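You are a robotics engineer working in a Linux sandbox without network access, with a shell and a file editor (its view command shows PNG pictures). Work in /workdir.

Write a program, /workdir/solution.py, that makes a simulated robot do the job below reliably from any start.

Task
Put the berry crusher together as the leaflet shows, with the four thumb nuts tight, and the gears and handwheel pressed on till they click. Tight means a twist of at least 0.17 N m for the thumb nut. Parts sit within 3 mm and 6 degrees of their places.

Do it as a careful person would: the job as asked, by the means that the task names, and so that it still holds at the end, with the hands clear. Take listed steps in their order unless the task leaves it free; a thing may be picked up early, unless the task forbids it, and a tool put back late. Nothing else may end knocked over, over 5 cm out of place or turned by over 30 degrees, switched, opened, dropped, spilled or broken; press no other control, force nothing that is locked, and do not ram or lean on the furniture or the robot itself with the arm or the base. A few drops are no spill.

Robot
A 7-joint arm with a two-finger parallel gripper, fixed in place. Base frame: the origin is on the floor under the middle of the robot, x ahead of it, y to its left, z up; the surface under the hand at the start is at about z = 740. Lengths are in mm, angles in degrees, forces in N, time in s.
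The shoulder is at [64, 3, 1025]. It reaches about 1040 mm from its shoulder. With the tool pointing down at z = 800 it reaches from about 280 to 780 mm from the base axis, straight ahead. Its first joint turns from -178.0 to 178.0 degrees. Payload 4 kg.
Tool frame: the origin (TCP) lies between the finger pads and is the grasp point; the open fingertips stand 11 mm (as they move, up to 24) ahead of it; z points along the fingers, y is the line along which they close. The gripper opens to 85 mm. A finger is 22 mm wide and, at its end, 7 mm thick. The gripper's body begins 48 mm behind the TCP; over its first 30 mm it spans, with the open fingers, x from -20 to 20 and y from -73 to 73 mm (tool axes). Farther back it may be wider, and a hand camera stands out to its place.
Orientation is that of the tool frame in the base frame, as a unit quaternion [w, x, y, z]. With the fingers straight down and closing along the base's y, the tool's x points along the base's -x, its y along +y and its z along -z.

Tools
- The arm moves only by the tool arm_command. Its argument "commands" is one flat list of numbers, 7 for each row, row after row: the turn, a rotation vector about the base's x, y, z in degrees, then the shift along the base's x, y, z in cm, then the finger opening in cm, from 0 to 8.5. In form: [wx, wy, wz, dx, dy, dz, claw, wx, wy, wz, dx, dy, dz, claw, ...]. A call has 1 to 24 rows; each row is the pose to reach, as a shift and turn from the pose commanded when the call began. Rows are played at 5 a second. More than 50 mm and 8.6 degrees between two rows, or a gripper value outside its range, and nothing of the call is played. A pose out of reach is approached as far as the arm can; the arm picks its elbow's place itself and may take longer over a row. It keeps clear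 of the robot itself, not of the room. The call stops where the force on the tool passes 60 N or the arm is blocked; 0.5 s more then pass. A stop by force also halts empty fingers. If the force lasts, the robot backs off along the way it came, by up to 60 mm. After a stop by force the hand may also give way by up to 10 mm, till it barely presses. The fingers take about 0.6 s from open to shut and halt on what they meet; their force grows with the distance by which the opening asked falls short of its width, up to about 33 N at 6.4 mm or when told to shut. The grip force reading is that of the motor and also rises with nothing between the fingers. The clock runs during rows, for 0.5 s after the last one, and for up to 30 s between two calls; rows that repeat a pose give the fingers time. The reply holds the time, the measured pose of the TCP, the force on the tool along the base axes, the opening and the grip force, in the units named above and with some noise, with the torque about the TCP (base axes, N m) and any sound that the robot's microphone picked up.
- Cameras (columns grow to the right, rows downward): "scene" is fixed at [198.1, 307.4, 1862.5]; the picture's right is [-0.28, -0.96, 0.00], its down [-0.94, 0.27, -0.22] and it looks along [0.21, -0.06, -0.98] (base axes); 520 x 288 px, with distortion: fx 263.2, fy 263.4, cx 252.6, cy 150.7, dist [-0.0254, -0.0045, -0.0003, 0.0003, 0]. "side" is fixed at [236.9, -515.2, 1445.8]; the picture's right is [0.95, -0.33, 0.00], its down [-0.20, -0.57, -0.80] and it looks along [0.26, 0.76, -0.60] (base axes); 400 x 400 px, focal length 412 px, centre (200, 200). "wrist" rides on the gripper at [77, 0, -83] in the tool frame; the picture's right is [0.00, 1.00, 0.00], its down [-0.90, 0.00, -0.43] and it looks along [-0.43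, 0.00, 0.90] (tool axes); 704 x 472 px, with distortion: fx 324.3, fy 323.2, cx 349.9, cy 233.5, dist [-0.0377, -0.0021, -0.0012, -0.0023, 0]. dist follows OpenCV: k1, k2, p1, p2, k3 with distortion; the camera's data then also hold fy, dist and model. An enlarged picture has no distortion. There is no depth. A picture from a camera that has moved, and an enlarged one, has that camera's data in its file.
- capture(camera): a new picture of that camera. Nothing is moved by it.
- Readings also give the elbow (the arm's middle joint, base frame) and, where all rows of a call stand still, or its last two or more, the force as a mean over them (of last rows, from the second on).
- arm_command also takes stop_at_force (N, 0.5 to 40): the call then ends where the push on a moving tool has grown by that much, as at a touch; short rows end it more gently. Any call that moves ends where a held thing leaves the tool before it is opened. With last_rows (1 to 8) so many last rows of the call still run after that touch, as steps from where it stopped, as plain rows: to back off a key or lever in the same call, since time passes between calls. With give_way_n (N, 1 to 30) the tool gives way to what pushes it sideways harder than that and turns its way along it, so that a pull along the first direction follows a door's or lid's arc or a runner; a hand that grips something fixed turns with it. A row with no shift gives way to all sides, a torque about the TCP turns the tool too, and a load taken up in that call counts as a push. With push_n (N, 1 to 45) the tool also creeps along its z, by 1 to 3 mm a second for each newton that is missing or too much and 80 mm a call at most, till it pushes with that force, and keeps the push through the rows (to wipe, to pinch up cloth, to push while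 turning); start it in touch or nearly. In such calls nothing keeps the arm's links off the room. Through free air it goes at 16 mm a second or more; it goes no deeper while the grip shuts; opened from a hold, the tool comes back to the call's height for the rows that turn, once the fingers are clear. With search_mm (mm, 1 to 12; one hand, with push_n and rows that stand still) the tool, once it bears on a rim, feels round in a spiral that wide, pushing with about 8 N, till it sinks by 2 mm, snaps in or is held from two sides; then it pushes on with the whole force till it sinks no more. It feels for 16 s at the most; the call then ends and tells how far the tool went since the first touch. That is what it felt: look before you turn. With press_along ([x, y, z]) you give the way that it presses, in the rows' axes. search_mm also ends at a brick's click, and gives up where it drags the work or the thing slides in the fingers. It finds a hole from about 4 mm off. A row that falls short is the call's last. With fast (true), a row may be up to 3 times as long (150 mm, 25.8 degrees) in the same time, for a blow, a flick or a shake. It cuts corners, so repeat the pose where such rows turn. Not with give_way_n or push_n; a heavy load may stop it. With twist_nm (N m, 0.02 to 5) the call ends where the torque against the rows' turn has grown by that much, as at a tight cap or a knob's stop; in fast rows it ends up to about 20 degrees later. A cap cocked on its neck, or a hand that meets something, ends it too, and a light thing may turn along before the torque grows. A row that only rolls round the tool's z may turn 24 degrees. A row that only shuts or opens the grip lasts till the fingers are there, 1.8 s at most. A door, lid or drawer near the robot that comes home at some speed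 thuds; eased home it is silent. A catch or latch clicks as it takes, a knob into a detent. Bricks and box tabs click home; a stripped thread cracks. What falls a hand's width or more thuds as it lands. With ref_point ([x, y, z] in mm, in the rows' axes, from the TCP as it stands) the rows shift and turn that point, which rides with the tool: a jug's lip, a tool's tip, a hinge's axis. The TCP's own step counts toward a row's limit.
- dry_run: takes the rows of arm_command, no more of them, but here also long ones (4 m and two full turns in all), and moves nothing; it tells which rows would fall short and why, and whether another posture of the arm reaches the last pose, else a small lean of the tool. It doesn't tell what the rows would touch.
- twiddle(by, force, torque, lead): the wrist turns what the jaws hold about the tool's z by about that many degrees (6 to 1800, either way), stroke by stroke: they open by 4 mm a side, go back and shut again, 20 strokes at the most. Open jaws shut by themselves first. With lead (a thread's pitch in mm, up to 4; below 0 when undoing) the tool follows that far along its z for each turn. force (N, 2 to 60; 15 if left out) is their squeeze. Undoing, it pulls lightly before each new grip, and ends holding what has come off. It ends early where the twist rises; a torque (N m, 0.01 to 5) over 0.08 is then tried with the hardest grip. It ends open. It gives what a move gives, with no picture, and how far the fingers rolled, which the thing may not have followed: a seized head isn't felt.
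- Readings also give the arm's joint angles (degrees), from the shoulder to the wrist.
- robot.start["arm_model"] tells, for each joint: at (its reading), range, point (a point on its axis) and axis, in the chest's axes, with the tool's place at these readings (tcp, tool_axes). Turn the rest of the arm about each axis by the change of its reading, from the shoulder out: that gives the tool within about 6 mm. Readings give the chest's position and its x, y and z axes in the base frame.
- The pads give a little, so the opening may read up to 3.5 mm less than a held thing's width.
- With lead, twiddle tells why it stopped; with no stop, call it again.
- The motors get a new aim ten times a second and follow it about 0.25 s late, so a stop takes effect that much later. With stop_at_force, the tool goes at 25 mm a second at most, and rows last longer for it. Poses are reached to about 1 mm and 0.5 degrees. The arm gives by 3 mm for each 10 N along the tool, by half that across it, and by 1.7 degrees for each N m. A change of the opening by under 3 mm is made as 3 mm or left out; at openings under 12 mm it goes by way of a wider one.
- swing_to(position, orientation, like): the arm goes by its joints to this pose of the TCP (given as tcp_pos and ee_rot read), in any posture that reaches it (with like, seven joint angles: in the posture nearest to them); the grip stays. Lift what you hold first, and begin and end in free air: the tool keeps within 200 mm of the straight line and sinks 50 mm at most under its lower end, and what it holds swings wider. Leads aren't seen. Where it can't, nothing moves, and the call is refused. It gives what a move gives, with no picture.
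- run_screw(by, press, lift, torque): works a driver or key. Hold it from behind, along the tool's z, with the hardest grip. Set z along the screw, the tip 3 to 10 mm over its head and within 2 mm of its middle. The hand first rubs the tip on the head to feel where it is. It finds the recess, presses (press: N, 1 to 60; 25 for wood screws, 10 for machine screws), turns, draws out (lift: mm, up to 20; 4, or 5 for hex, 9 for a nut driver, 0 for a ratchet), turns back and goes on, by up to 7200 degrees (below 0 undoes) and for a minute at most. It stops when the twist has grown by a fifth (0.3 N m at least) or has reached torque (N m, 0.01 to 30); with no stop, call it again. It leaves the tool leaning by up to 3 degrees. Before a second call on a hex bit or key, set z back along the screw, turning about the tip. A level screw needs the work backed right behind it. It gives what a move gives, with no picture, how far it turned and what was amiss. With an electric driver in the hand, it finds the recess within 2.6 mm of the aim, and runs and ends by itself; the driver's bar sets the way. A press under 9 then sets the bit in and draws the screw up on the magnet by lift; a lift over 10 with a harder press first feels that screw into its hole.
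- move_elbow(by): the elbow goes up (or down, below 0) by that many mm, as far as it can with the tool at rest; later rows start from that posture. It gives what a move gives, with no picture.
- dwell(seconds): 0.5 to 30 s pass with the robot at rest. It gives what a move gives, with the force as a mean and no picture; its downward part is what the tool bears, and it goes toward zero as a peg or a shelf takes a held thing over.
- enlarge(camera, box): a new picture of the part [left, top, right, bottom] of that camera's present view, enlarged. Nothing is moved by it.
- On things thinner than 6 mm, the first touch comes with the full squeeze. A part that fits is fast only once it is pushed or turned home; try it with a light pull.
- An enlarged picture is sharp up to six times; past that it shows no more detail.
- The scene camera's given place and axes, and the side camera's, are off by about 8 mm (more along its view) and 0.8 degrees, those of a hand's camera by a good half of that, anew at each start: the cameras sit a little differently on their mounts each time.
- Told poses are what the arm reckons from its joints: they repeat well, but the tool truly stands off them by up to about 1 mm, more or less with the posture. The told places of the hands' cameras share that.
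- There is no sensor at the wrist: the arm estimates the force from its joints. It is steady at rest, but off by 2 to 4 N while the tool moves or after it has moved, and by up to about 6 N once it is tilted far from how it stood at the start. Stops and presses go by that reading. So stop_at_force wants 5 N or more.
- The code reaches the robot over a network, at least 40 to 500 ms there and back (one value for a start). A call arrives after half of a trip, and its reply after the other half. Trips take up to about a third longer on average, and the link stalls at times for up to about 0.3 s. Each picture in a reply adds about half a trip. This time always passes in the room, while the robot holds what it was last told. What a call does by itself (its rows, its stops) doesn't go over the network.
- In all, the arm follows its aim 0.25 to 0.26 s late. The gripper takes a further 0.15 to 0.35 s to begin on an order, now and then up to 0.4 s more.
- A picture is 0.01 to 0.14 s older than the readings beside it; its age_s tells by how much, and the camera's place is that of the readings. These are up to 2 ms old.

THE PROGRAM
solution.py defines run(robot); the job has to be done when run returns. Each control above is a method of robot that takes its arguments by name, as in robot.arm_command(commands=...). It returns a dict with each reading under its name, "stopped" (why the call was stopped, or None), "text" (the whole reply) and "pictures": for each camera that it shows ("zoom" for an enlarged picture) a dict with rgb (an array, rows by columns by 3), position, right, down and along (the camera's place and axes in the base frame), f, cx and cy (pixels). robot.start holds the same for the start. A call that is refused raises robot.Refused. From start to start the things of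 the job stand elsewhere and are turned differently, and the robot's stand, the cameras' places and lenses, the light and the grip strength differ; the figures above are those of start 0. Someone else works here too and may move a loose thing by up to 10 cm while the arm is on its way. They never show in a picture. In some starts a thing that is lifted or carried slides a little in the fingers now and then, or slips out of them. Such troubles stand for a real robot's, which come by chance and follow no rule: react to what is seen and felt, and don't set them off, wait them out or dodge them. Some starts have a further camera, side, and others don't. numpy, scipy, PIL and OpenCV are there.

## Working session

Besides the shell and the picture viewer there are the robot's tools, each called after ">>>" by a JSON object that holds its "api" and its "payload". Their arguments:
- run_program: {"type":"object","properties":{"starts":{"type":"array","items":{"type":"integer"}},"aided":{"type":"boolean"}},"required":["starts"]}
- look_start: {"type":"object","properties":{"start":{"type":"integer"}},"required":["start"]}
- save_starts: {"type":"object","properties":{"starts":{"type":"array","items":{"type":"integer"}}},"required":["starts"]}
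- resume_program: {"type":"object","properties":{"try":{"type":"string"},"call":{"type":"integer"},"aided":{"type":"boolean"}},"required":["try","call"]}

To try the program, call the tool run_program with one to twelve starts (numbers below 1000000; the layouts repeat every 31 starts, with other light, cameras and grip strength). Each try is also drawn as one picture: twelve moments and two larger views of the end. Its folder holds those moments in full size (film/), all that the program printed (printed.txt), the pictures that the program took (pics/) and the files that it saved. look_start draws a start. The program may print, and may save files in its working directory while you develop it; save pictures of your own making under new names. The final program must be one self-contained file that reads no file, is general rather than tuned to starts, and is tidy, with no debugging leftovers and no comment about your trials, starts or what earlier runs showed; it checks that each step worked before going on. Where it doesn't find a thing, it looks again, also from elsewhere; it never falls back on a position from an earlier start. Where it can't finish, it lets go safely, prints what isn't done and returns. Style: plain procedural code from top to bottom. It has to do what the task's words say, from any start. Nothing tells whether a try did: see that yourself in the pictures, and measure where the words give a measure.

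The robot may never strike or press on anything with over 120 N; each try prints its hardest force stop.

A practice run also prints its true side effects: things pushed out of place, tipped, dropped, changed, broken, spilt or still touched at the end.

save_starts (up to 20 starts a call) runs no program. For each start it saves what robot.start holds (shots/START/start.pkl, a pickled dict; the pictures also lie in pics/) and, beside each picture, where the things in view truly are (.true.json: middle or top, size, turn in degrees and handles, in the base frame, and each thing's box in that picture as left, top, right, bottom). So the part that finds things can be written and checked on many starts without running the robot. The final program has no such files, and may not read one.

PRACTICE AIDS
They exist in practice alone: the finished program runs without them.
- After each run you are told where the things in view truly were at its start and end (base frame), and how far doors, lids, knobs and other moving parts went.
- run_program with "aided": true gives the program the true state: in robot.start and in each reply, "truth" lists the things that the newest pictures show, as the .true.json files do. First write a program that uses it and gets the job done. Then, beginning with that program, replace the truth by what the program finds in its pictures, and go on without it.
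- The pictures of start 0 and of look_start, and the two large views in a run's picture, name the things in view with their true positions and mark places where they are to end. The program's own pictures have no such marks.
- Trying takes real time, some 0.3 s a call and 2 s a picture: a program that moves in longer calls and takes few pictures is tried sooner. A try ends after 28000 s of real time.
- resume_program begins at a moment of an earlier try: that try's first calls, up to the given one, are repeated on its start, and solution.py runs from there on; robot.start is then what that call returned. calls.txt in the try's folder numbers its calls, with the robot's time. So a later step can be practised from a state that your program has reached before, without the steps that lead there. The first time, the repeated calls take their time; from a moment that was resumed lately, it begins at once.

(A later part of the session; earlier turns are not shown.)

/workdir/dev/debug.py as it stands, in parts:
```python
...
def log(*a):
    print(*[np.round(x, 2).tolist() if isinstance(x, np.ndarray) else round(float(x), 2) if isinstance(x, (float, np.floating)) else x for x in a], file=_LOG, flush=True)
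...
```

```bash
cd /workdir && cat > dev/sum.sh <<'EOF'
#!/bin/bash
# sum.sh run : the unusual lines of each log
for d in /workdir/runs/$1*; do echo "== $(basename $d) $(grep checkpoint $d/log.txt | tail -1 | cut -c15-60)"; awk '/^   view/{v=$2} /^PLAN/{p=$2" "$3} /TROUBLE|END|ASIDE|CAUGHT|left the tool|thud|out of reach|blocked|crack/{print "v"v, p":", $0}' $d/log.txt | cut -c1-${2:-170} | head -${3:-14}; done
EOF
chmod +x dev/sum.sh; dev/sum.sh 018
```

```text
== 018_start0 s4 call 257 t 410.4 j [35.0, 33.0, 12.0, 97.0,
v32 bearing 0:    >> 81 arm_command heard: thud / stopped in row 5: the held thing left the tool; the commanded pose is now the measured one
v32 bearing 0: TROUBLE the hand did not get through (stopped in row 5: the held thing left the tool; the commanded pose is now the measured one) 0.0 [-269.66, -24.17, 188
v53 bearing 0: TROUBLE the bearing is not where it was 36.4 [-323.45, -36.36, 97.62]
v56 bearing 0: TROUBLE the bearing is not where it was 36.9 [-322.25, -37.56, 97.62]
v127 bearing -16: TROUBLE no bearing was found 84.8 [-650.92, -260.06, 324.22]
v127 bearing -16:    >> 324 arm_command out of reach, approached as far as the arm can: row 3 (row 3: joint 6 at its end (1 is at the shoulder); short by 12.0 mm and 0.0 
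v157 bearing -16: TROUBLE no bearing was found 84.8 [-651.06, -259.92, 323.42]
v157 bearing -16:    >> 391 arm_command out of reach, approached as far as the arm can: row 3 (row 3: joint 6 at its end (1 is at the shoulder); short by 13.0 mm and 0.0 
v187 bearing -16: TROUBLE no bearing was found 84.8 [-651.63, -260.21, 323.92]
v187 bearing -16:    >> 458 arm_command out of reach, approached as far as the arm can: row 3 (row 3: joint 4, 6 at its end (1 is at the shoulder); short by 13.0 mm and 0
v217 bearing -16: TROUBLE no bearing was found 84.8 [-650.5, -258.51, 324.12]
v217 bearing -16:    >> 525 arm_command out of reach, approached as far as the arm can: row 3 (row 3: joint 6 at its end (1 is at the shoulder); short by 13.0 mm and 0.0 
v247 bearing -16: TROUBLE no bearing was found 84.8 [-652.05, -259.64, 322.32]
v247 bearing -16:    >> 592 arm_command out of reach, approached as far as the arm can: row 3 (row 3: joint 6 at its end (1 is at the shoulder); short by 13.0 mm and 0.0 
== 018_start1 s0 call 43 t 76.3 j [104.0, 39.0, -20.0, 42.0,
v27 pan 0:   CAUGHT [-5.09, -0.47, -4.28] 4.48 up 0.17
v32 pan 0: TROUBLE the pan is not on its seat 12.8 [-0.44, 68.71, 98.75]
v64 pan 0: TROUBLE no pan was found 85.3 [-647.74, -264.27, 330.35]
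v64 pan 0:    >> 157 arm_command out of reach, approached as far as the arm can: row 3 (row 3: joint 6 at its end (1 is at the shoulder); short by 13.0 mm and 0.0 degrees
v94 pan 0: TROUBLE no pan was found 85.3 [-646.32, -264.84, 331.55]
v94 pan 0:    >> 224 arm_command out of reach, approached as far as the arm can: row 3 (row 3: joint 6 at its end (1 is at the shoulder); short by 10.0 mm and 0.0 degrees
v124 pan 0: TROUBLE no pan was found 85.3 [-646.6, -264.41, 330.35]
v124 pan 0:    >> 291 arm_command out of reach, approached as far as the arm can: row 3 (row 3: joint 6 at its end (1 is at the shoulder); short by 9.0 mm and 0.0 degrees
v154 pan 0: TROUBLE no pan was found 85.3 [-646.46, -264.41, 331.75]
v154 pan 0:    >> 358 arm_command out of reach, approached as far as the arm can: row 3 (row 3: joint 6 at its end (1 is at the shoulder); short by 10.0 mm and 0.0 degree
v184 pan 0: TROUBLE no pan was found 85.3 [-646.25, -264.91, 330.65]
v184 pan 0: END no pan was found
== 018_start3 s0 call 43 t 77.4 j [105.0, 40.0, -33.0, 44.0,
== 018_start5 s15 call 486 t 1551.5 j [60.0, 33.0, 42.0, 92.
v147 nut 0: ASIDE nut
v170 blue gear: TROUBLE the hand did not get through (out of reach) 28.8 [166.28, -1.37, 97.6]
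v171 blue gear: TROUBLE the blue gear is not where it was 40.0 [179.09, -15.99, 99.2]
v203 blue gear: TROUBLE no blue gear was found 85.1 [-622.87, -315.96, 321.2]
v203 blue gear:    >> 593 arm_command out of reach, approached as far as the arm can: row 2 (row 2: the arm would meet the robot's body; short by 13.0 mm and 0.0 degrees)
== 018_start7 s5 call 184 t 307.5 j [14.0, 47.0, 8.0, 65.0, 
v72 blue roller:   CAUGHT [-0.42, 0.99, 3.45] 2.25 up 0.04
v76 blue roller:   CAUGHT [-0.42, 0.56, 4.52] 1.09 up 0.01
v80 blue roller:   CAUGHT [-0.21, 1.1, 25.08] 0.12 up -0.02
v84 blue roller:   CAUGHT [0.61, 0.15, 4.33] 1.18 up 0.02
v88 blue roller:   CAUGHT [-0.85, -0.19, 4.84] 1.09 up -0.16
v92 blue roller:   CAUGHT [-0.12, 0.85, 3.8] 1.55 up -0.21
v96 blue roller:   CAUGHT [0.3, -0.13, 25.38] 0.28 up -0.11
v100 blue roller:   CAUGHT [0.54, 1.09, 3.45] 1.56 up -0.1
v104 blue roller:   CAUGHT [0.42, 0.2, 25.66] 0.23 up 0.18
v108 blue roller:   CAUGHT [0.48, -0.81, 9.65] 1.71 up 0.04
v108 blue roller: TROUBLE the blue roller does not go in 38.4 [3.05, 25.04, 146.24]
v108 blue roller: TROUBLE there is no room to put the blue roller down 38.4 [2.28, 33.34, 194.44]
v108 blue roller: TROUBLE there is no room to put the blue roller down 38.4 [-0.48, 41.95, 243.74]
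v108 blue roller:    >> 328 arm_command out of reach, approached as far as the arm can: row 1 (row 1: joint 6 at its end (1 is at the shoulder); short by 7.0 mm and 0.0 d
== 018_start9 s16 call 495 t 1451.1 j [-16.0, 92.0, -35.0, 3
v21 pan 0: TROUBLE the pan is not where it was 23.7 [-64.54, 172.3, 76.53]
v176 red gear: TROUBLE the hand did not get through (out of reach) 29.2 [166.65, -44.68, 102.73]
v177 red gear: TROUBLE the red gear is not where it was 40.4 [177.68, -56.42, 110.03]
v209 red gear: TROUBLE no red gear was found 85.2 [-647.77, -258.49, 322.23]
v209 red gear:    >> 606 arm_command out of reach, approached as far as the arm can: row 3 (row 3: joint 6 at its end (1 is at the shoulder); short by 7.0 mm and 0.0 degr
v220 red gear: TROUBLE the red gear is not where it was 40.0 [147.35, -63.7, 99.03]
v252 red gear: TROUBLE no red gear was found 84.8 [-648.26, -259.13, 322.53]
v252 red gear:    >> 707 arm_command out of reach, approached as far as the arm can: row 3 (row 3: joint 6 at its end (1 is at the shoulder); short by 10.0 mm and 0.0 deg
v263 red gear: TROUBLE the red gear is not where it was 40.0 [146.92, -64.13, 98.33]
v263 red gear: END the red gear is not where it was
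```

```bash
cd /workdir && wc -l src/*.py dev/*.py dev/*.sh
```

```text
    82 src/10_geom.py
   102 src/20_solids.py
   197 src/30_vision.py
    94 src/40_parts.py
   155 src/50_motion.py
   197 src/60_find.py
   182 src/65_detect.py
   198 src/70_plan.py
   145 src/75_handle.py
   195 src/80_steps.py
   134 dev/b1.py
    48 dev/ba0.py
    65 dev/base0.py
     9 dev/crop.py
     4 dev/d1.py
    22 dev/d2.py
    26 dev/d3.py
    10 dev/d4.py
    50 dev/debug.py
    75 dev/eng.py
    44 dev/kin0.py
    21 dev/m_frame.py
    17 dev/m_frame2.py
     9 dev/m_gear.py
    14 dev/m_grip.py
    16 dev/m_leaf.py
    18 dev/m_pan.py
    31 dev/m_parts.py
    24 dev/m_parts2.py
    11 dev/m_parts3.py
    14 dev/m_tip.py
    33 dev/meas.py
    11 dev/mont.py
    32 dev/p1.py
    21 dev/p2.py
    35 dev/r1.py
    10 dev/raw.py
    18 dev/t1.py
    12 dev/t2.py
    12 dev/t3.py
    25 dev/t4.py
     8 dev/t_survey.py
     5 dev/build.sh
     9 dev/resume.sh
     3 dev/sum.sh
  2443 total
```

```bash
cd /workdir && cat src/10_geom.py src/20_solids.py src/30_vision.py
```

```text
"""Assemble the berry crusher as its leaflet shows.

Every part is a small solid model whose edges are fitted to pictures of the wrist camera.
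A pose is a 4 x 4 matrix in the base frame; lengths are in mm and angles in degrees.
"""
import heapq
from itertools import product
from types import SimpleNamespace

import cv2
import numpy as np
from scipy import ndimage
from scipy.optimize import least_squares
from scipy.spatial.transform import Rotation

X, Y, Z = np.eye(3)
S = SimpleNamespace()


# ---------------------------------------------------------------- geometry

def unit(v):
    v = np.asarray(v, float)
    return v / np.maximum(np.linalg.norm(v, axis=-1, keepdims=True), 1e-12)


def norm(v):
    return float(np.linalg.norm(v))


def wrap(angle, period=360.0):
    return (angle + period / 2) % period - period / 2


def rotation(vector):
    return cv2.Rodrigues(np.radians(np.asarray(vector, float)))[0]


def rotation_vector(matrix):
    return Rotation.from_matrix(matrix[:3, :3]).as_rotvec(degrees=True)


def pose(place=(0, 0, 0), axes=None):
    T = np.eye(4)
    T[:3, 3] = place
    if axes is not None:
        T[:3, :3] = axes
    return T


def shift(x=0.0, y=0.0, z=0.0):
    return pose((x, y, z))


def turn(axis, angle):
    return pose(axes=rotation(np.asarray(axis) * angle))


def flat_pose(x, y, z, yaw):
    return shift(x, y, z) @ turn(Z, yaw)


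def inverse(T):
    return pose(-T[:3, :3].T @ T[:3, 3], T[:3, :3].T)


def apply(T, points):
    return np.asarray(points, float) @ T[:3, :3].T + T[:3, 3]


def heading(v):
    return float(np.degrees(np.arctan2(v[1], v[0])))


def direction(angle):
    return np.array([np.cos(np.radians(angle)), np.sin(np.radians(angle)), 0.0])


def angle_between(a, b):
    return float(np.degrees(np.arccos(np.clip(unit(a) @ unit(b), -1, 1))))


# ---------------------------------------------------------------- solid models

def prism(outline, axis, low, high):
    """A convex solid, given as its two end polygons."""
    outline = np.array(outline, float)
    return np.array([np.insert(outline, axis, level, axis=1) for level in (low, high)])


def box(x0, x1, y0, y1, z0, z1):
    return prism([(x0, y0), (x1, y0), (x1, y1), (x0, y1)], 2, z0, z1)


def circle(radius, middle=(0, 0), sides=32):
    a = np.arange(sides) * 2 * np.pi / sides
    return np.column_stack([np.cos(a), np.sin(a)]) * radius + middle


def cylinder(radius, low, high, middle=(0, 0), axis=2, sides=32):
    return prism(circle(radius, middle, sides), axis, low, high)


def ring(radius, z, middle=(0, 0), sides=20):
    return np.insert(circle(radius, middle, sides), 2, z, axis=1)


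def mirrored(solids, *axes):
    for axis in axes:
        solids = solids + [s * (1 - 2 * np.eye(3)[axis]) for s in solids]
    return solids


def planes_of(solid):
    """Outward normals and offsets of the side faces, then of the two ends."""
    low, high = solid
    ahead = np.roll(solid, -1, axis=1)
    normals = np.vstack([np.cross(ahead[1] - low, high - ahead[0]),
                         np.cross(solid - solid.mean(1, keepdims=True), ahead - solid).sum(1)])
    on = np.vstack([low, low[0], high[0]])
    normals = unit(normals)
    normals *= np.sign(((on - solid.mean((0, 1))) * normals).sum(1))[:, None]
    return normals, (normals * on).sum(1)


def inside(planes, points, margin=0.0):
    hit = np.zeros(len(points), bool)
    for normals, offsets in planes:
        hit |= (points @ normals.T - offsets < margin).all(1)
    return hit


def hidden(planes, points, eye):
    """Which points lie behind one of the solids, as seen from the eye."""
    rays = unit(eye - points)
    far = np.linalg.norm(eye - points, axis=1)
    out = np.zeros(len(points), bool)
    for normals, offsets in planes:
        rate = rays @ normals.T
        t = (offsets - 0.03 - points @ normals.T) / np.where(abs(rate) < 1e-9, 1e-9, rate)
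        enter = np.where(rate < 0, t, 0).max(1).clip(0)
        leave = np.minimum(np.where(rate > -1e-9, t, np.inf).min(1), far)
        out |= leave - enter > 0.25
    return out


def make_model(solids, loops=(), step=3.0, plain=()):
    """Sample the edges of a union of solids and of closed lines; plain solids only hide things.

    The points of a long edge share its errors, so each of them weighs less.
    """
    planes = [planes_of(s) for s in list(solids) + list(plain)]
    edges = []
    for solid, (normals, _) in zip(solids, planes):
        n = solid.shape[1]
        for i in range(n):
            j = (i + 1) % n
            edges += [(solid[0, i], solid[0, j], normals[i], normals[n]),
                      (solid[1, i], solid[1, j], normals[i], normals[n + 1]),
                      (solid[0, j], solid[1, j], normals[i], normals[j])]
    for loop in loops:
        edges += [(a, b, np.zeros(3), np.zeros(3)) for a, b in zip(loop, np.roll(loop, -1, axis=0))]
    rows, weights = [], []
    for a, b, first, second in edges:
        length = norm(b - a)
        count = max(1, round(length / step), min(4, int(length * 1.5 / step)))
        weights += [min(1, np.sqrt(10 / max(length, 1)))] * count
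        rows += [(a + (b - a) * (k + 0.5) / count, unit(b - a), first, second) for k in range(count)]
    points, tangents, first, second = np.array(rows).transpose(1, 0, 2)
    bend = (first * second).sum(1, keepdims=True)
    past_first = inside(planes, points + 0.2 * unit(first - second * bend) - 0.02 * second)
    past_second = inside(planes, points + 0.2 * unit(second - first * bend) - 0.02 * first)
    covered = inside(planes, points + 0.2 * unit(first + second))
    keep = ~first.any(1) | ~(past_first | past_second) | (covered & (past_first != past_second))
    corners = np.vstack([s.reshape(-1, 3) for s in list(solids) + list(plain)])
    return SimpleNamespace(corners=corners, low=corners.min(0), high=corners.max(0), planes=planes, points=points[keep],
                           tangents=tangents[keep], first=first[keep], second=second[keep], smooth=bend[keep, 0] > 0.9,
                           weights=np.array(weights)[keep])


def placed_planes(planes, T):
    return [(n @ T[:3, :3].T, d + n @ (T[:3, :3].T @ T[:3, 3])) for n, d in planes]


# ---------------------------------------------------------------- pictures and edge fitting

def make_view(picture):
    """A picture with its camera; self.cover lists the solids that may hide things in it."""
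    axes = np.column_stack([picture['right'], picture['down'], picture['along']])
    rgb = np.ascontiguousarray(picture['rgb'])
    tone = cv2.GaussianBlur(rgb.astype(np.float32), (0, 0), 0.7)
    grain = float(np.median(abs(tone[:, 2:] - tone[:, :-2]))) / 2
    told = pose(picture['position'], Rotation.from_matrix(axes).as_matrix())
    return SimpleNamespace(rgb=rgb, tone=tone, grain=max(grain, 0.15), told=told, T=told, cover=[], channels={},
                           focal=np.array([picture['f'], picture.get('fy', picture['f'])], float),
                           centre=np.array([picture['cx'], picture['cy']]) - 0.5,
                           dist=np.array(picture.get('dist', np.zeros(5)), float))


def project(view, points):
    p = apply(inverse(view.T), points)
    x, y = np.moveaxis(p[..., :2] / np.maximum(p[..., 2:], 1.0), -1, 0).clip(-1.6, 1.6)
    k1, k2, p1, p2, k3 = view.dist
    r2 = x * x + y * y
    k = 1 + r2 * (k1 + r2 * (k2 + r2 * k3))
    xy = [x * k + 2 * p1 * x * y + p2 * (r2 + 2 * x * x), y * k + p1 * (r2 + 2 * y * y) + 2 * p2 * x * y]
    return np.where(p[..., 2:] > 1, np.stack(xy, -1) * view.focal + view.centre, -1e4)


def on_level(view, pixels, z):
    """Where the rays through these pixels meet the level z."""
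    xy = (np.array(pixels, float).reshape(-1, 1, 2) - view.centre) / view.focal
    xy = cv2.undistortPoints(xy, np.eye(3), view.dist)[:, 0]
    rays = np.column_stack([xy, np.ones(len(xy))]) @ view.T[:3, :3].T
    return view.T[:3, 3] + rays * ((z - view.T[2, 3]) / rays[:, 2:])


def in_picture(view, pixels, margin=3):
    return ((pixels > margin) & (pixels < np.array(view.rgb.shape[1::-1]) - 1 - margin)).all(-1)


def sample(image, pixels):
    pixels = pixels.astype(np.float32)
    return cv2.remap(image, pixels[..., 0], pixels[..., 1], cv2.INTER_LINEAR, borderMode=cv2.BORDER_REPLICATE)


def visible_edges(view, model, T, cover=()):
    """The model's edge points that the view shows: index, place, pixel and normal in the picture."""
    eye = apply(inverse(T), view.T[:3, 3])
    to_eye = eye - model.points
    facing = (to_eye * model.first).sum(1) * (to_eye * model.second).sum(1)
    index = np.flatnonzero((~model.smooth | (facing < 0)) & in_picture(view, project(view, apply(T, model.points))))
    index = index[~hidden(model.planes, model.points[index], eye)]
    index = index[~hidden(view.cover + list(cover), apply(T, model.points[index]), view.T[:3, 3])]
    points = apply(T, model.points[index])
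    pixels = project(view, points)
    along = project(view, points + 0.2 * model.tangents[index] @ T[:3, :3].T) - pixels
    scale = view.focal[0] / apply(inverse(view.T), points)[:, 2]
    keep = np.linalg.norm(along, axis=1) > 0.04 * scale
    along = unit(along[keep])
    return SimpleNamespace(index=index[keep], points=points[keep], pixels=pixels[keep], along=along,
                           normals=along[:, ::-1] * [1, -1], scale=scale[keep], weights=model.weights[index[keep]])


def edge_profiles(view, edges, reach):
    """Edge strength across each edge point, pixel by pixel, in units of the picture's grain."""
    steps = np.arange(-reach - 1, reach + 2)
    across = edges.pixels[:, None] + steps[None, :, None] * edges.normals[:, None]
    strips = [sample(view.tone, across + k * edges.along[:, None]) for k in (-3, -1.5, 0, 1.5, 3)]
    mean = sum(strips) / 5
    slope = np.linalg.norm(mean[:, 2:] - mean[:, :-2], axis=2) / 2
    drift = np.linalg.norm(strips[4] + strips[3] - strips[1] - strips[0], axis=2)[:, 1:-1] / 9
    return np.maximum(slope - 0.8 * drift, 0) / view.grain * in_picture(view, across[:, 1:-1], 1)


def nearest_edges(profiles, spread):
    """Offset (pixels) and weight of the likeliest edge in each profile."""
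    left, mid, right = profiles[:, :-2], profiles[:, 1:-1], profiles[:, 2:]
    steps = np.arange(mid.shape[1]) - mid.shape[1] // 2
    offsets = steps + ((left - right) / np.minimum(2 * (left - 2 * mid + right), -1e-6)).clip(-0.5, 0.5)
    strength = np.where((mid >= left) & (mid > right) & (mid > 2), mid, 0)
    best = (np.sqrt(strength) * np.exp(-0.5 * (offsets / spread[:, None]) ** 2)).argmax(1)
    rows = np.arange(len(mid))
    found = strength[rows, best]
    return offsets[rows, best], found / (found + 4)


def twists(T, shifts=(), turns=()):
    """Free motions of a thing: shifts along, and turns about, axes of the frame T."""
    rows = [np.r_[np.zeros(3), T[:3, :3] @ a] for a in shifts]
    for a in turns:
        w = np.radians(T[:3, :3] @ a)
        rows.append(np.r_[w, np.cross(T[:3, 3], w)])
    return np.array(rows)


def displaced(T, motions, amounts):
    w, v = np.split(np.asarray(amounts) @ motions, 2)
    return pose(T[:3, 3] + np.cross(w, T[:3, 3]) + v, rotation(np.degrees(w)) @ T[:3, :3])


def pixel_rates(view, edges, motions):
    """How far each edge point moves in the picture for one unit of each motion."""
    moved = edges.points + 0.05 * (np.cross(motions[:, None, :3], edges.points) + motions[:, None, 3:])
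    return (project(view, moved) - edges.pixels) / 0.05


def edge_rates(view, edges, motions):
    return (pixel_rates(view, edges, motions) * edges.normals).sum(2).T


def edge_channels(tone, grain):
    """Edge strength from 0 to 1 at each pixel, for each of eight directions of the edge's normal."""
    gx, gy = (cv2.Sobel(tone, cv2.CV_32F, *order, scale=1 / 8) for order in ((1, 0), (0, 1)))
    xx, xy, yy = (cv2.GaussianBlur((a * b).sum(2), (0, 0), 0.8) for a, b in ((gx, gx), (gx, gy), (gy, gy)))
    sharp = np.sqrt((xx - yy) ** 2 + 4 * xy ** 2)
    strength = np.maximum(np.sqrt(sharp) / grain - 1.5, 0)
    strength /= strength + 6
    cos, sin = (xx - yy) / (sharp + 1e-6), 2 * xy / (sharp + 1e-6)
    return [strength * np.maximum(cos * float(np.cos(a)) + sin * float(np.sin(a)), 0) ** 2
            for a in np.arange(8) * np.pi / 4]


def channel_of(normals):
    return np.rint(np.arctan2(normals[..., 1], normals[..., 0]) / np.pi * 8).astype(int) % 8


def widened_channels(view, radius):
    if not view.channels:
        view.channels[0] = np.array(edge_channels(view.tone, view.grain))
    if radius not in view.channels:
        disc = cv2.getStructuringElement(cv2.MORPH_ELLIPSE, (radius | 1, radius | 1))
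        view.channels[radius] = np.array([cv2.GaussianBlur(cv2.dilate(c, disc), (0, 0), radius / 2)
                                          for c in view.channels[0]])
    return view.channels[radius]


def coarse_fit(views, model, T, motions, spans, cover=()):
    """Try a grid of displacements within the spans; gives the pose that meets the most edges, and its score."""
    count = {1: 41, 2: 25, 3: 15, 4: 9}.get(len(spans), 5)
    grid = np.stack(np.meshgrid(*[np.linspace(-s, s, count) for s in spans]), -1).reshape(-1, len(spans))
    total, used = -1e-4 * ((grid / spans) ** 2).sum(1), 5
    for view in views:
        edges = visible_edges(view, model, T, cover)
        if len(edges.index) < 5:
            continue
        rates = pixel_rates(view, edges, motions)
        cell = np.median((np.linalg.norm(rates, axis=2).T * spans).max(1)) / (count - 1)
        maps = widened_channels(view, int(np.clip(round(cell), 1, 12)))
        stride = 1 + len(edges.index) // 250
        channels = channel_of(edges.normals)
        for i in range(0, len(channels), stride):
            u, v = np.rint(edges.pixels[i] + grid @ rates[:, i]).astype(int).T
            total += maps[channels[i], v.clip(0, maps.shape[1] - 1), u.clip(0, maps.shape[2] - 1)] * edges.weights[i] * stride
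        used += edges.weights.sum()
    return displaced(T, motions, grid[total.argmax()]), total.max() / used


def matched_edges(view, model, T, spread, cover=()):
    """The model's visible edge points, each with the picture's nearest edge within about spread mm."""
    edges = visible_edges(view, model, T, cover)
    if len(edges.index) < 3:
        return None
    width = np.maximum(spread * edges.scale, 0.9)
    edges.offsets, strength = nearest_edges(edge_profiles(view, edges, int(2.5 * width.max()) + 2), width)
    edges.met = np.minimum(1.4 * strength, 1) * (abs(edges.offsets) < 1.3 * width)
    edges.pull = np.sqrt(strength * edges.weights) / (1 + (edges.offsets / width) ** 2) / np.maximum(0.25 * edges.scale, 0.7)
    return edges


def fine_fit(views, model, T, motions, cover=(), spreads=(1.5, 1.0, 0.7, 0.5, 0.35, 0.35), slack=20.0):
    """Pull the model onto the nearest edges; gives the pose and the share of its edges that are met.

    The slack tells, for each motion, about how far the true pose may be from the given one.
    """
    gone, stiffness = np.zeros(len(motions)), np.ones(len(motions)) / np.square(slack)
    for spread in spreads:
        square, side, met, seen = np.zeros((len(motions),) * 2), np.zeros(len(motions)), 0.0, 0.0
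        for view in views:
            edges = matched_edges(view, model, T, spread, cover)
            if edges:
                rows = edge_rates(view, edges, motions) * edges.pull[:, None]
                square, side = square + rows.T @ rows, side + rows.T @ (edges.offsets * edges.pull)
                met, seen = met + edges.met @ edges.weights, seen + edges.weights.sum()
        trust = min(1, 60 / max(seen, 1))
        step = np.linalg.solve(trust * square + np.diag(stiffness + 0.05), trust * side - stiffness * gone)
        T, gone = displaced(T, motions, step), gone + step
    return T, met / max(seen, 15)


def advantage(view, model, T, other, cover=()):
    """How much better a pose meets the picture than another, from -1 to 1, on the edges where the two differ."""
    shares = []
    for own, rival in ((T, other), (other, T)):
        edges = matched_edges(view, model, own, 0.35, cover)
        if not edges:
            return 0.0
        apart = ((project(view, apply(rival, model.points[edges.index])) - edges.pixels) * edges.normals).sum(1)
        weights = edges.weights * (abs(apart) > np.maximum(0.6 * edges.scale, 1.5))
        shares.append(edges.met @ weights / max(weights.sum(), 4))
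    return shares[0] - shares[1]
```

```bash
cd /workdir && cat src/40_parts.py src/50_motion.py
```

```text
# ---------------------------------------------------------------- the crusher and the hand
# The frame's axes: x along the rollers toward the gears, y to the back, z up from the bench.

WALL_X, ROLLER_Y, ROLLER_Z, STUD_Y, STUD_TOP, WALL_TOP = 68.0, 21.5, 89.5, 58.0, 132.0, 97.0


def frame_model():
    post = prism([(-5.9, 70), (5.9, 70), (5.9, 94), (4, WALL_TOP), (-4, WALL_TOP), (-5.9, 94)], 0, 62.1, 73.9)
    cheek = prism([(37.1, 70), (71.8, 70), (71.8, WALL_TOP), (39, WALL_TOP), (37.1, 94)], 0, 62.1, 73.9)
    stud = [cylinder(2.9, WALL_TOP, STUD_TOP - 1.5, (WALL_X, STUD_Y), sides=20),
            np.array([ring(2.9, STUD_TOP - 1.5, (WALL_X, STUD_Y)), ring(1.8, STUD_TOP - 0.3, (WALL_X, STUD_Y))])]
    channel = [box(56.2, 62.1, 41.2, 43.4, 53.7, 96), box(56.2, 62.1, 52.2, 54.3, 53.7, 96)]
    return make_model([box(-99.8, 99.8, -84.8, 84.8, 0, 5)] + mirrored([box(-40, 40, 72, 75.2, 5, 10.8)], 1)
                      + mirrored([box(62.1, 73.9, -71.8, 71.8, 5, 70), post], 0)
                      + mirrored([cheek] + stud + channel, 0, 1))


def rectangle(a, b, z):
    return np.array([(-a, -b, z), (a, -b, z), (a, b, z), (-a, b, z)], float)


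def rounded_rectangle(a, b, radius, z):
    return np.array([np.sign(corner) * (a - radius, b - radius, 0) + radius * direction(90 * k + t) + z * Z
                     for k, corner in enumerate(((1, 1, 0), (-1, 1, 0), (-1, -1, 0), (1, -1, 0)))
                     for t in np.linspace(0, 90, 6)])


def gear_model(teeth, tip):
    root = tip - 2.55
    tooth = prism([(root - 0.3, -1.75), (tip, -0.9), (tip, 0.9), (root - 0.3, 1.75)], 2, 0, 12)
    return make_model([cylinder(root, 0, 12, sides=2 * teeth), cylinder(12, 12, 20.4)]
                      + [apply(turn(Z, 360 * k / teeth), tooth) for k in range(teeth)], [ring(5.25, 20.4)], step=2.5)


def roller_model(long):
    steps = [(19.1, -56, 56), (6, -80, -56), (6, 56, 81), (5, 81, 101.7)] + [(4, 101.7, 121.7)] * long
    return make_model([cylinder(radius, low, high, axis=0, sides=24) for radius, low, high in steps])


def make_kinds():
    """The kinds of things on the bench, the most distinctive first."""
    bearing = ([box(-10.4, 10.4, -14.9, 14.9, 0, 13.5)] + mirrored([box(6.7, 10.4, 14.9, 18, 0, 26)], 0, 1)
               + mirrored([prism([(6.4, 13.5), (14.9, 13.5), (14.9, 26), (8.5, 26), (6.4, 23)], 0, -10.4, 10.4)], 1))
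    bar = [box(-9.8, 9.8, -72, 72, 0, 16)] + mirrored([prism([(17.7, 16), (72, 16), (72, 22), (21, 22)], 0, -9.8, 9.8)], 1)
    hopper = [box(-73, 73, -66, 66, 66, 88), np.array([rectangle(55.5, 36.4, 26), rectangle(73, 66, 66)]),
              box(-55.5, 55.5, -36.4, 36.4, 0, 26), box(-77.8, 77.8, -17, 17, 0, 3)]
    pan = np.array([rounded_rectangle(52.8, 69.9, 11.5, z) for z in (3, 39.5)])
    wheel = [cylinder(45.2, 0, 12, sides=48), cylinder(11.7, 12, 21.8), cylinder(9.1, 18, 48, (36, 0), sides=24),
             np.array([ring(9.1, 48, (36, 0), 24), ring(6, 53, (36, 0), 24)])]
    nut = [cylinder(12.55, 5.5, 18.8), cylinder(8.4, 0, 5.5)]
    wheel_rings = [ring(4.2, 21.8), ring(36.2, 13.5, sides=48), ring(43.4, 13.5, sides=48)]
    leaflet = prism([(0, 0), (168, 258), (168, 0)], 0, -210, 210)
    # name: model, number, height at rest, turn that repeats its shape, level of its plainest outline, colour
    table = {
        'frame': (frame_model(), 0, 0, 180, 5, 'green'),
        'leaflet': (make_model([], [leaflet[[0, 1, 1, 0], [0, 0, 1, 1]]], 8, [leaflet]), 1, 0, 360, 0, 'paper'),
        'red roller': (roller_model(True), 1, 19.3, 360, 0, 'red'),
        'blue roller': (roller_model(False), 1, 19.3, 360, 0, 'blue'),
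        'wheel': (make_model(wheel, wheel_rings), 1, 0, 360, 12, 'black'),
        'hopper': (make_model(hopper, [rectangle(71, 64, 88)]), 1, 0, 180, 88, None),
        'pan': (make_model([pan], [rounded_rectangle(51.3, 68.4, 10, 39.5)]), 1, 0, 180, 39.5, None),
        'guard': (make_model([box(-61, 61, -2.9, 2.9, 0, 40)], step=2), 2, 4, 180, 40, 'paper'),
        'bar': (make_model(bar, [ring(4, 22, (0, y)) for y in (-STUD_Y, STUD_Y)], step=2), 2, 0, 180, 22, None),
        'blue gear': (gear_model(27, 26.85), 1, 0, 360 / 27, 12, 'blue'),
        'red gear': (gear_model(18, 18.25), 1, 0, 360 / 18, 12, 'red'),
        'bearing': (make_model(bearing, step=1.5), 4, 0, 180, 26, 'bronze'),
        'nut': (make_model(nut, [ring(3.3, 18.8)], step=1.5), 4, 0, 0, 18.8, 'black'),
        'rack': (make_model([box(-35, 35, -40, 40, 0, 17.5)], step=2), 0, 0, 180, 17.5, None),
    }
    fields = ('model', 'number', 'rest', 'period', 'level', 'colour')
    return {name: SimpleNamespace(name=name, **dict(zip(fields, row))) for name, row in table.items()}


def fingertip(opening):
    """How far the fingertips stand ahead of the TCP."""
    return 23.8 - 0.009 * (opening / 2 - 4) ** 2


def finger_solids(opening):
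    y, z = opening / 2, fingertip(opening)
    reach = 66 + 0.1 * opening
    return mirrored([box(-11, 11, y, y + 6.7, z - 38, z), box(-8, 8, y + 6.7, y + 13.5, z - 38, z - 6.5),
                     prism([(y + 2, z - 37), (y + 18, z - 37), (y + 31, z - 45), (reach, -80), (8, -80)], 0, -19, 19)], 1)


def hand_solids(opening):
    reach = 64 + 0.1 * opening
    return finger_solids(opening) + [
        box(-14, 14, -reach, reach, -96, -70), box(-20, 20, -42, 42, -104, -49),
        cylinder(40, -190, -100, sides=12), cylinder(48, -355, -190, sides=12), box(-57, -32, -18, 18, -122, -83),
        prism([(64, -95), (89, -83), (101, -106), (76, -118), (35, -126), (35, -112)], 1, -22, 22),
        box(30, 79, -45, 45, -168, -137)]


# ---------------------------------------------------------------- moving the arm

class Trouble(Exception):
    """A step did not go as it should."""


def take_readings(reply):
    if 'tcp_pos' in reply:
        w, x, y, z = reply['ee_rot']
        S.tool = pose(reply['tcp_pos'], Rotation.from_quat([x, y, z, w]).as_matrix())
        S.force, S.moment = np.array(reply['contact_force'], float), np.array(reply['moment'], float)
        S.width = reply['width']
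        S.joints = np.array(reply['joint angles'], float)
    if any(line.startswith('heard') and ('snap' in line or 'click' in line) for line in reply['text'].splitlines()):
        S.snapped = True
    return reply


def read_arm(start):
    arm = start['arm_model']
    shoulder, elbow, wrist = (np.array(arm['point'][i]) for i in (1, 3, 5))
    S.shoulder = np.array(start['chest position']) + (*arm['point'][0][:2], shoulder[2])
    S.upper_arm, S.forearm, S.hand = norm(elbow - shoulder), norm(wrist - elbow), norm(arm['tcp'] - wrist)


def posture(T):
    """Joint angles for a tool pose with the elbow up, and the reach (mm) that is left to spare."""
    wrist = T[:3, 3] - S.hand * T[:3, 2] - S.shoulder
    a, b, d = S.upper_arm, S.forearm, norm(wrist)
    lift = np.degrees(np.arccos(np.clip((a * a + d * d - b * b) / (2 * a * d), -1, 1)))
    bend = np.degrees(np.arccos(np.clip((d * d - a * a - b * b) / (2 * a * b), -1, 1)))
    swing, lean = heading(wrist), angle_between(wrist, Z) - lift
    M = (rotation(Z * swing) @ rotation(Y * (lean + bend))).T @ T[:3, :3] @ rotation(Z * 180)
    roll, pitch = -heading(M[:, 2]), angle_between(M[:, 2], Z)
    if abs(roll) > 90 and pitch < 40:
        roll, pitch = wrap(roll + 180), -pitch
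    spin = -heading((rotation(Y * -pitch) @ rotation(Z * roll) @ M)[:, 0])
    return np.array([swing, lean, 0, bend, roll, pitch, spin]), a + b - d


def strain(T):
    """Zero for a comfortable pose, growing toward the arm's limits; infinite beyond them."""
    q, spare = posture(T)
    if spare < 6 or q[3] > 141 or abs(q[4]) > 135 or abs(q[5]) > 113 or abs(q[6]) > 168 or abs(q[0]) > 168:
        return np.inf
    return float(np.sum(np.maximum([(35 - spare) / 15, (q[3] - 132) / 8, (q[5] - 100) / 12, (abs(q[6]) - 145) / 20,
                                    (20 - q[5]) / 20 * min(1, abs(q[4]) / 20)], 0)))


def hand_pose(place, roll, lean=(0, 0)):
    """A tool pose by its roll (0: camera outward) and its lean (outward, to the left) from straight down."""
    bearing = heading(np.asarray(place) - S.shoulder)
    return pose(place, rotation(Z * bearing) @ rotation((lean[1], -lean[0], 0)) @ rotation(Z * roll) @ rotation(X * 180))


def tool_pose(q):
    """The tool's pose in a posture with the elbow up."""
    swing, lean, _, bend, roll, pitch, spin = q
    upper, fore = (rotation(Z * swing) @ rotation(Y * angle) for angle in (lean, lean + bend))
    axes = fore @ rotation(Z * -roll) @ rotation(Y * pitch) @ rotation(Z * (180 - spin))
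    return pose(S.shoulder + S.upper_arm * upper[:, 2] + S.forearm * fore[:, 2] + S.hand * axes[:, 2], axes)


def line(start, end, step=45.0, angle=8.0):
    """Poses along the straight way from one tool pose to another."""
    offset, spin = end[:3, 3] - start[:3, 3], rotation_vector(end[:3, :3] @ start[:3, :3].T)
    count = int(max(1, np.ceil(norm(offset) / step), np.ceil(norm(spin) / angle)))
    return [pose(start[:3, 3] + offset * t, rotation(spin * t) @ start[:3, :3]) for t in np.arange(1, count + 1) / count]


def raised(T, by):
    return shift(z=by) @ T


def play(poses, **options):
    """Run through tool poses at the present opening; gives the last reply."""
    for first in range(0, len(poses), 20):
        chunk = poses[first:first + 20]
        rows = [[*rotation_vector(T[:3, :3] @ S.aim[:3, :3].T), *(T[:3, 3] - S.aim[:3, 3]) / 10, S.opening / 10]
                for T in chunk]
        reply = take_readings(S.robot.arm_command(commands=np.round(rows, 4).ravel().tolist(), **options))
        felt_its_way = 'push_n' in options or 'give_way_n' in options
        short = norm(S.tool[:3, 3] - chunk[-1][:3, 3]) > 4 + 0.4 * norm(S.force)
        S.aim = S.tool if reply['stopped'] or short or felt_its_way else chunk[-1]
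        if reply['stopped']:
            break
    return reply


def go(*targets, step=45.0, **options):
    """Straight moves through free air."""
    poses = [S.aim]
    for T in targets:
        poses += line(poses[-1], T, step)
    reply = play(poses[1:] + poses[-1:], **options)
    if reply['stopped'] or norm(S.tool[:3, 3] - targets[-1][:3, 3]) > 8:
        raise Trouble(f"the hand did not get through ({reply['stopped'] or 'out of reach'})")


def set_opening(opening):
    S.opening = float(np.clip(opening, 0, 85))
    return play([S.aim] * 3)


def within_reach(T):
    """The pose itself, or the nearest one toward the shoulder that the arm can take."""
    for _ in range(60):
        if posture(T)[1] >= 12:
            break
        T = pose(-5 * direction(heading(T[:3, 3] - S.shoulder))) @ T
    return T


def lifted(T, level):
    """The pose raised toward a level, as far as the wrist allows."""
    poses = (within_reach(raised(T, up)) for up in np.arange(level - T[2, 3], 0, -20))
    return next((P for P in poses if abs(posture(P)[0][5]) < 112), T)


def arc(start, end):
    """Poses on the way that the joints take, which keeps all of them within their ranges."""
    a, b = posture(start)[0], posture(end)[0]
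    near = S.joints[6] + (S.joints[4] - a[4]) * np.cos(np.radians(a[5]))
    a[6] = near + wrap(a[6] - near)
    count = int(norm((b - a) * (2, 2, 0, 1.5, 1, 1, 1)) / 7) + 1
    return [tool_pose(a + (b - a) * t) for t in np.arange(1, count + 1) / count]


def swing(T):
    """Go to a pose in free air in the posture with the elbow up."""
    x, y, z, w = Rotation.from_matrix(T[:3, :3]).as_quat().tolist()
    take_readings(S.robot.swing_to(position=T[:3, 3].tolist(), orientation=[w, x, y, z], like=posture(T)[0].tolist()))
    S.aim = S.tool


def creep(T, way, run, tolerance):
    """Come to a pose along a way in short steps, aiming off sideways as far as the arm's friction asks.

    Gives that offset.
    """
    offset = np.zeros(3)
    for _ in range(4):
        for left in np.linspace(run, 0, 4):
            P = pose(-way * left) @ T
            go(pose(offset) @ P)
            error = P[:3, 3] - S.tool[:3, 3]
            error -= way * (error @ way)
            if left:
                offset = (offset + 0.6 * error * (left < run)).clip(-2, 2)
        if norm(error) < tolerance:
            break
        offset = (offset + 0.6 * error).clip(-2, 2)
    return offset
```

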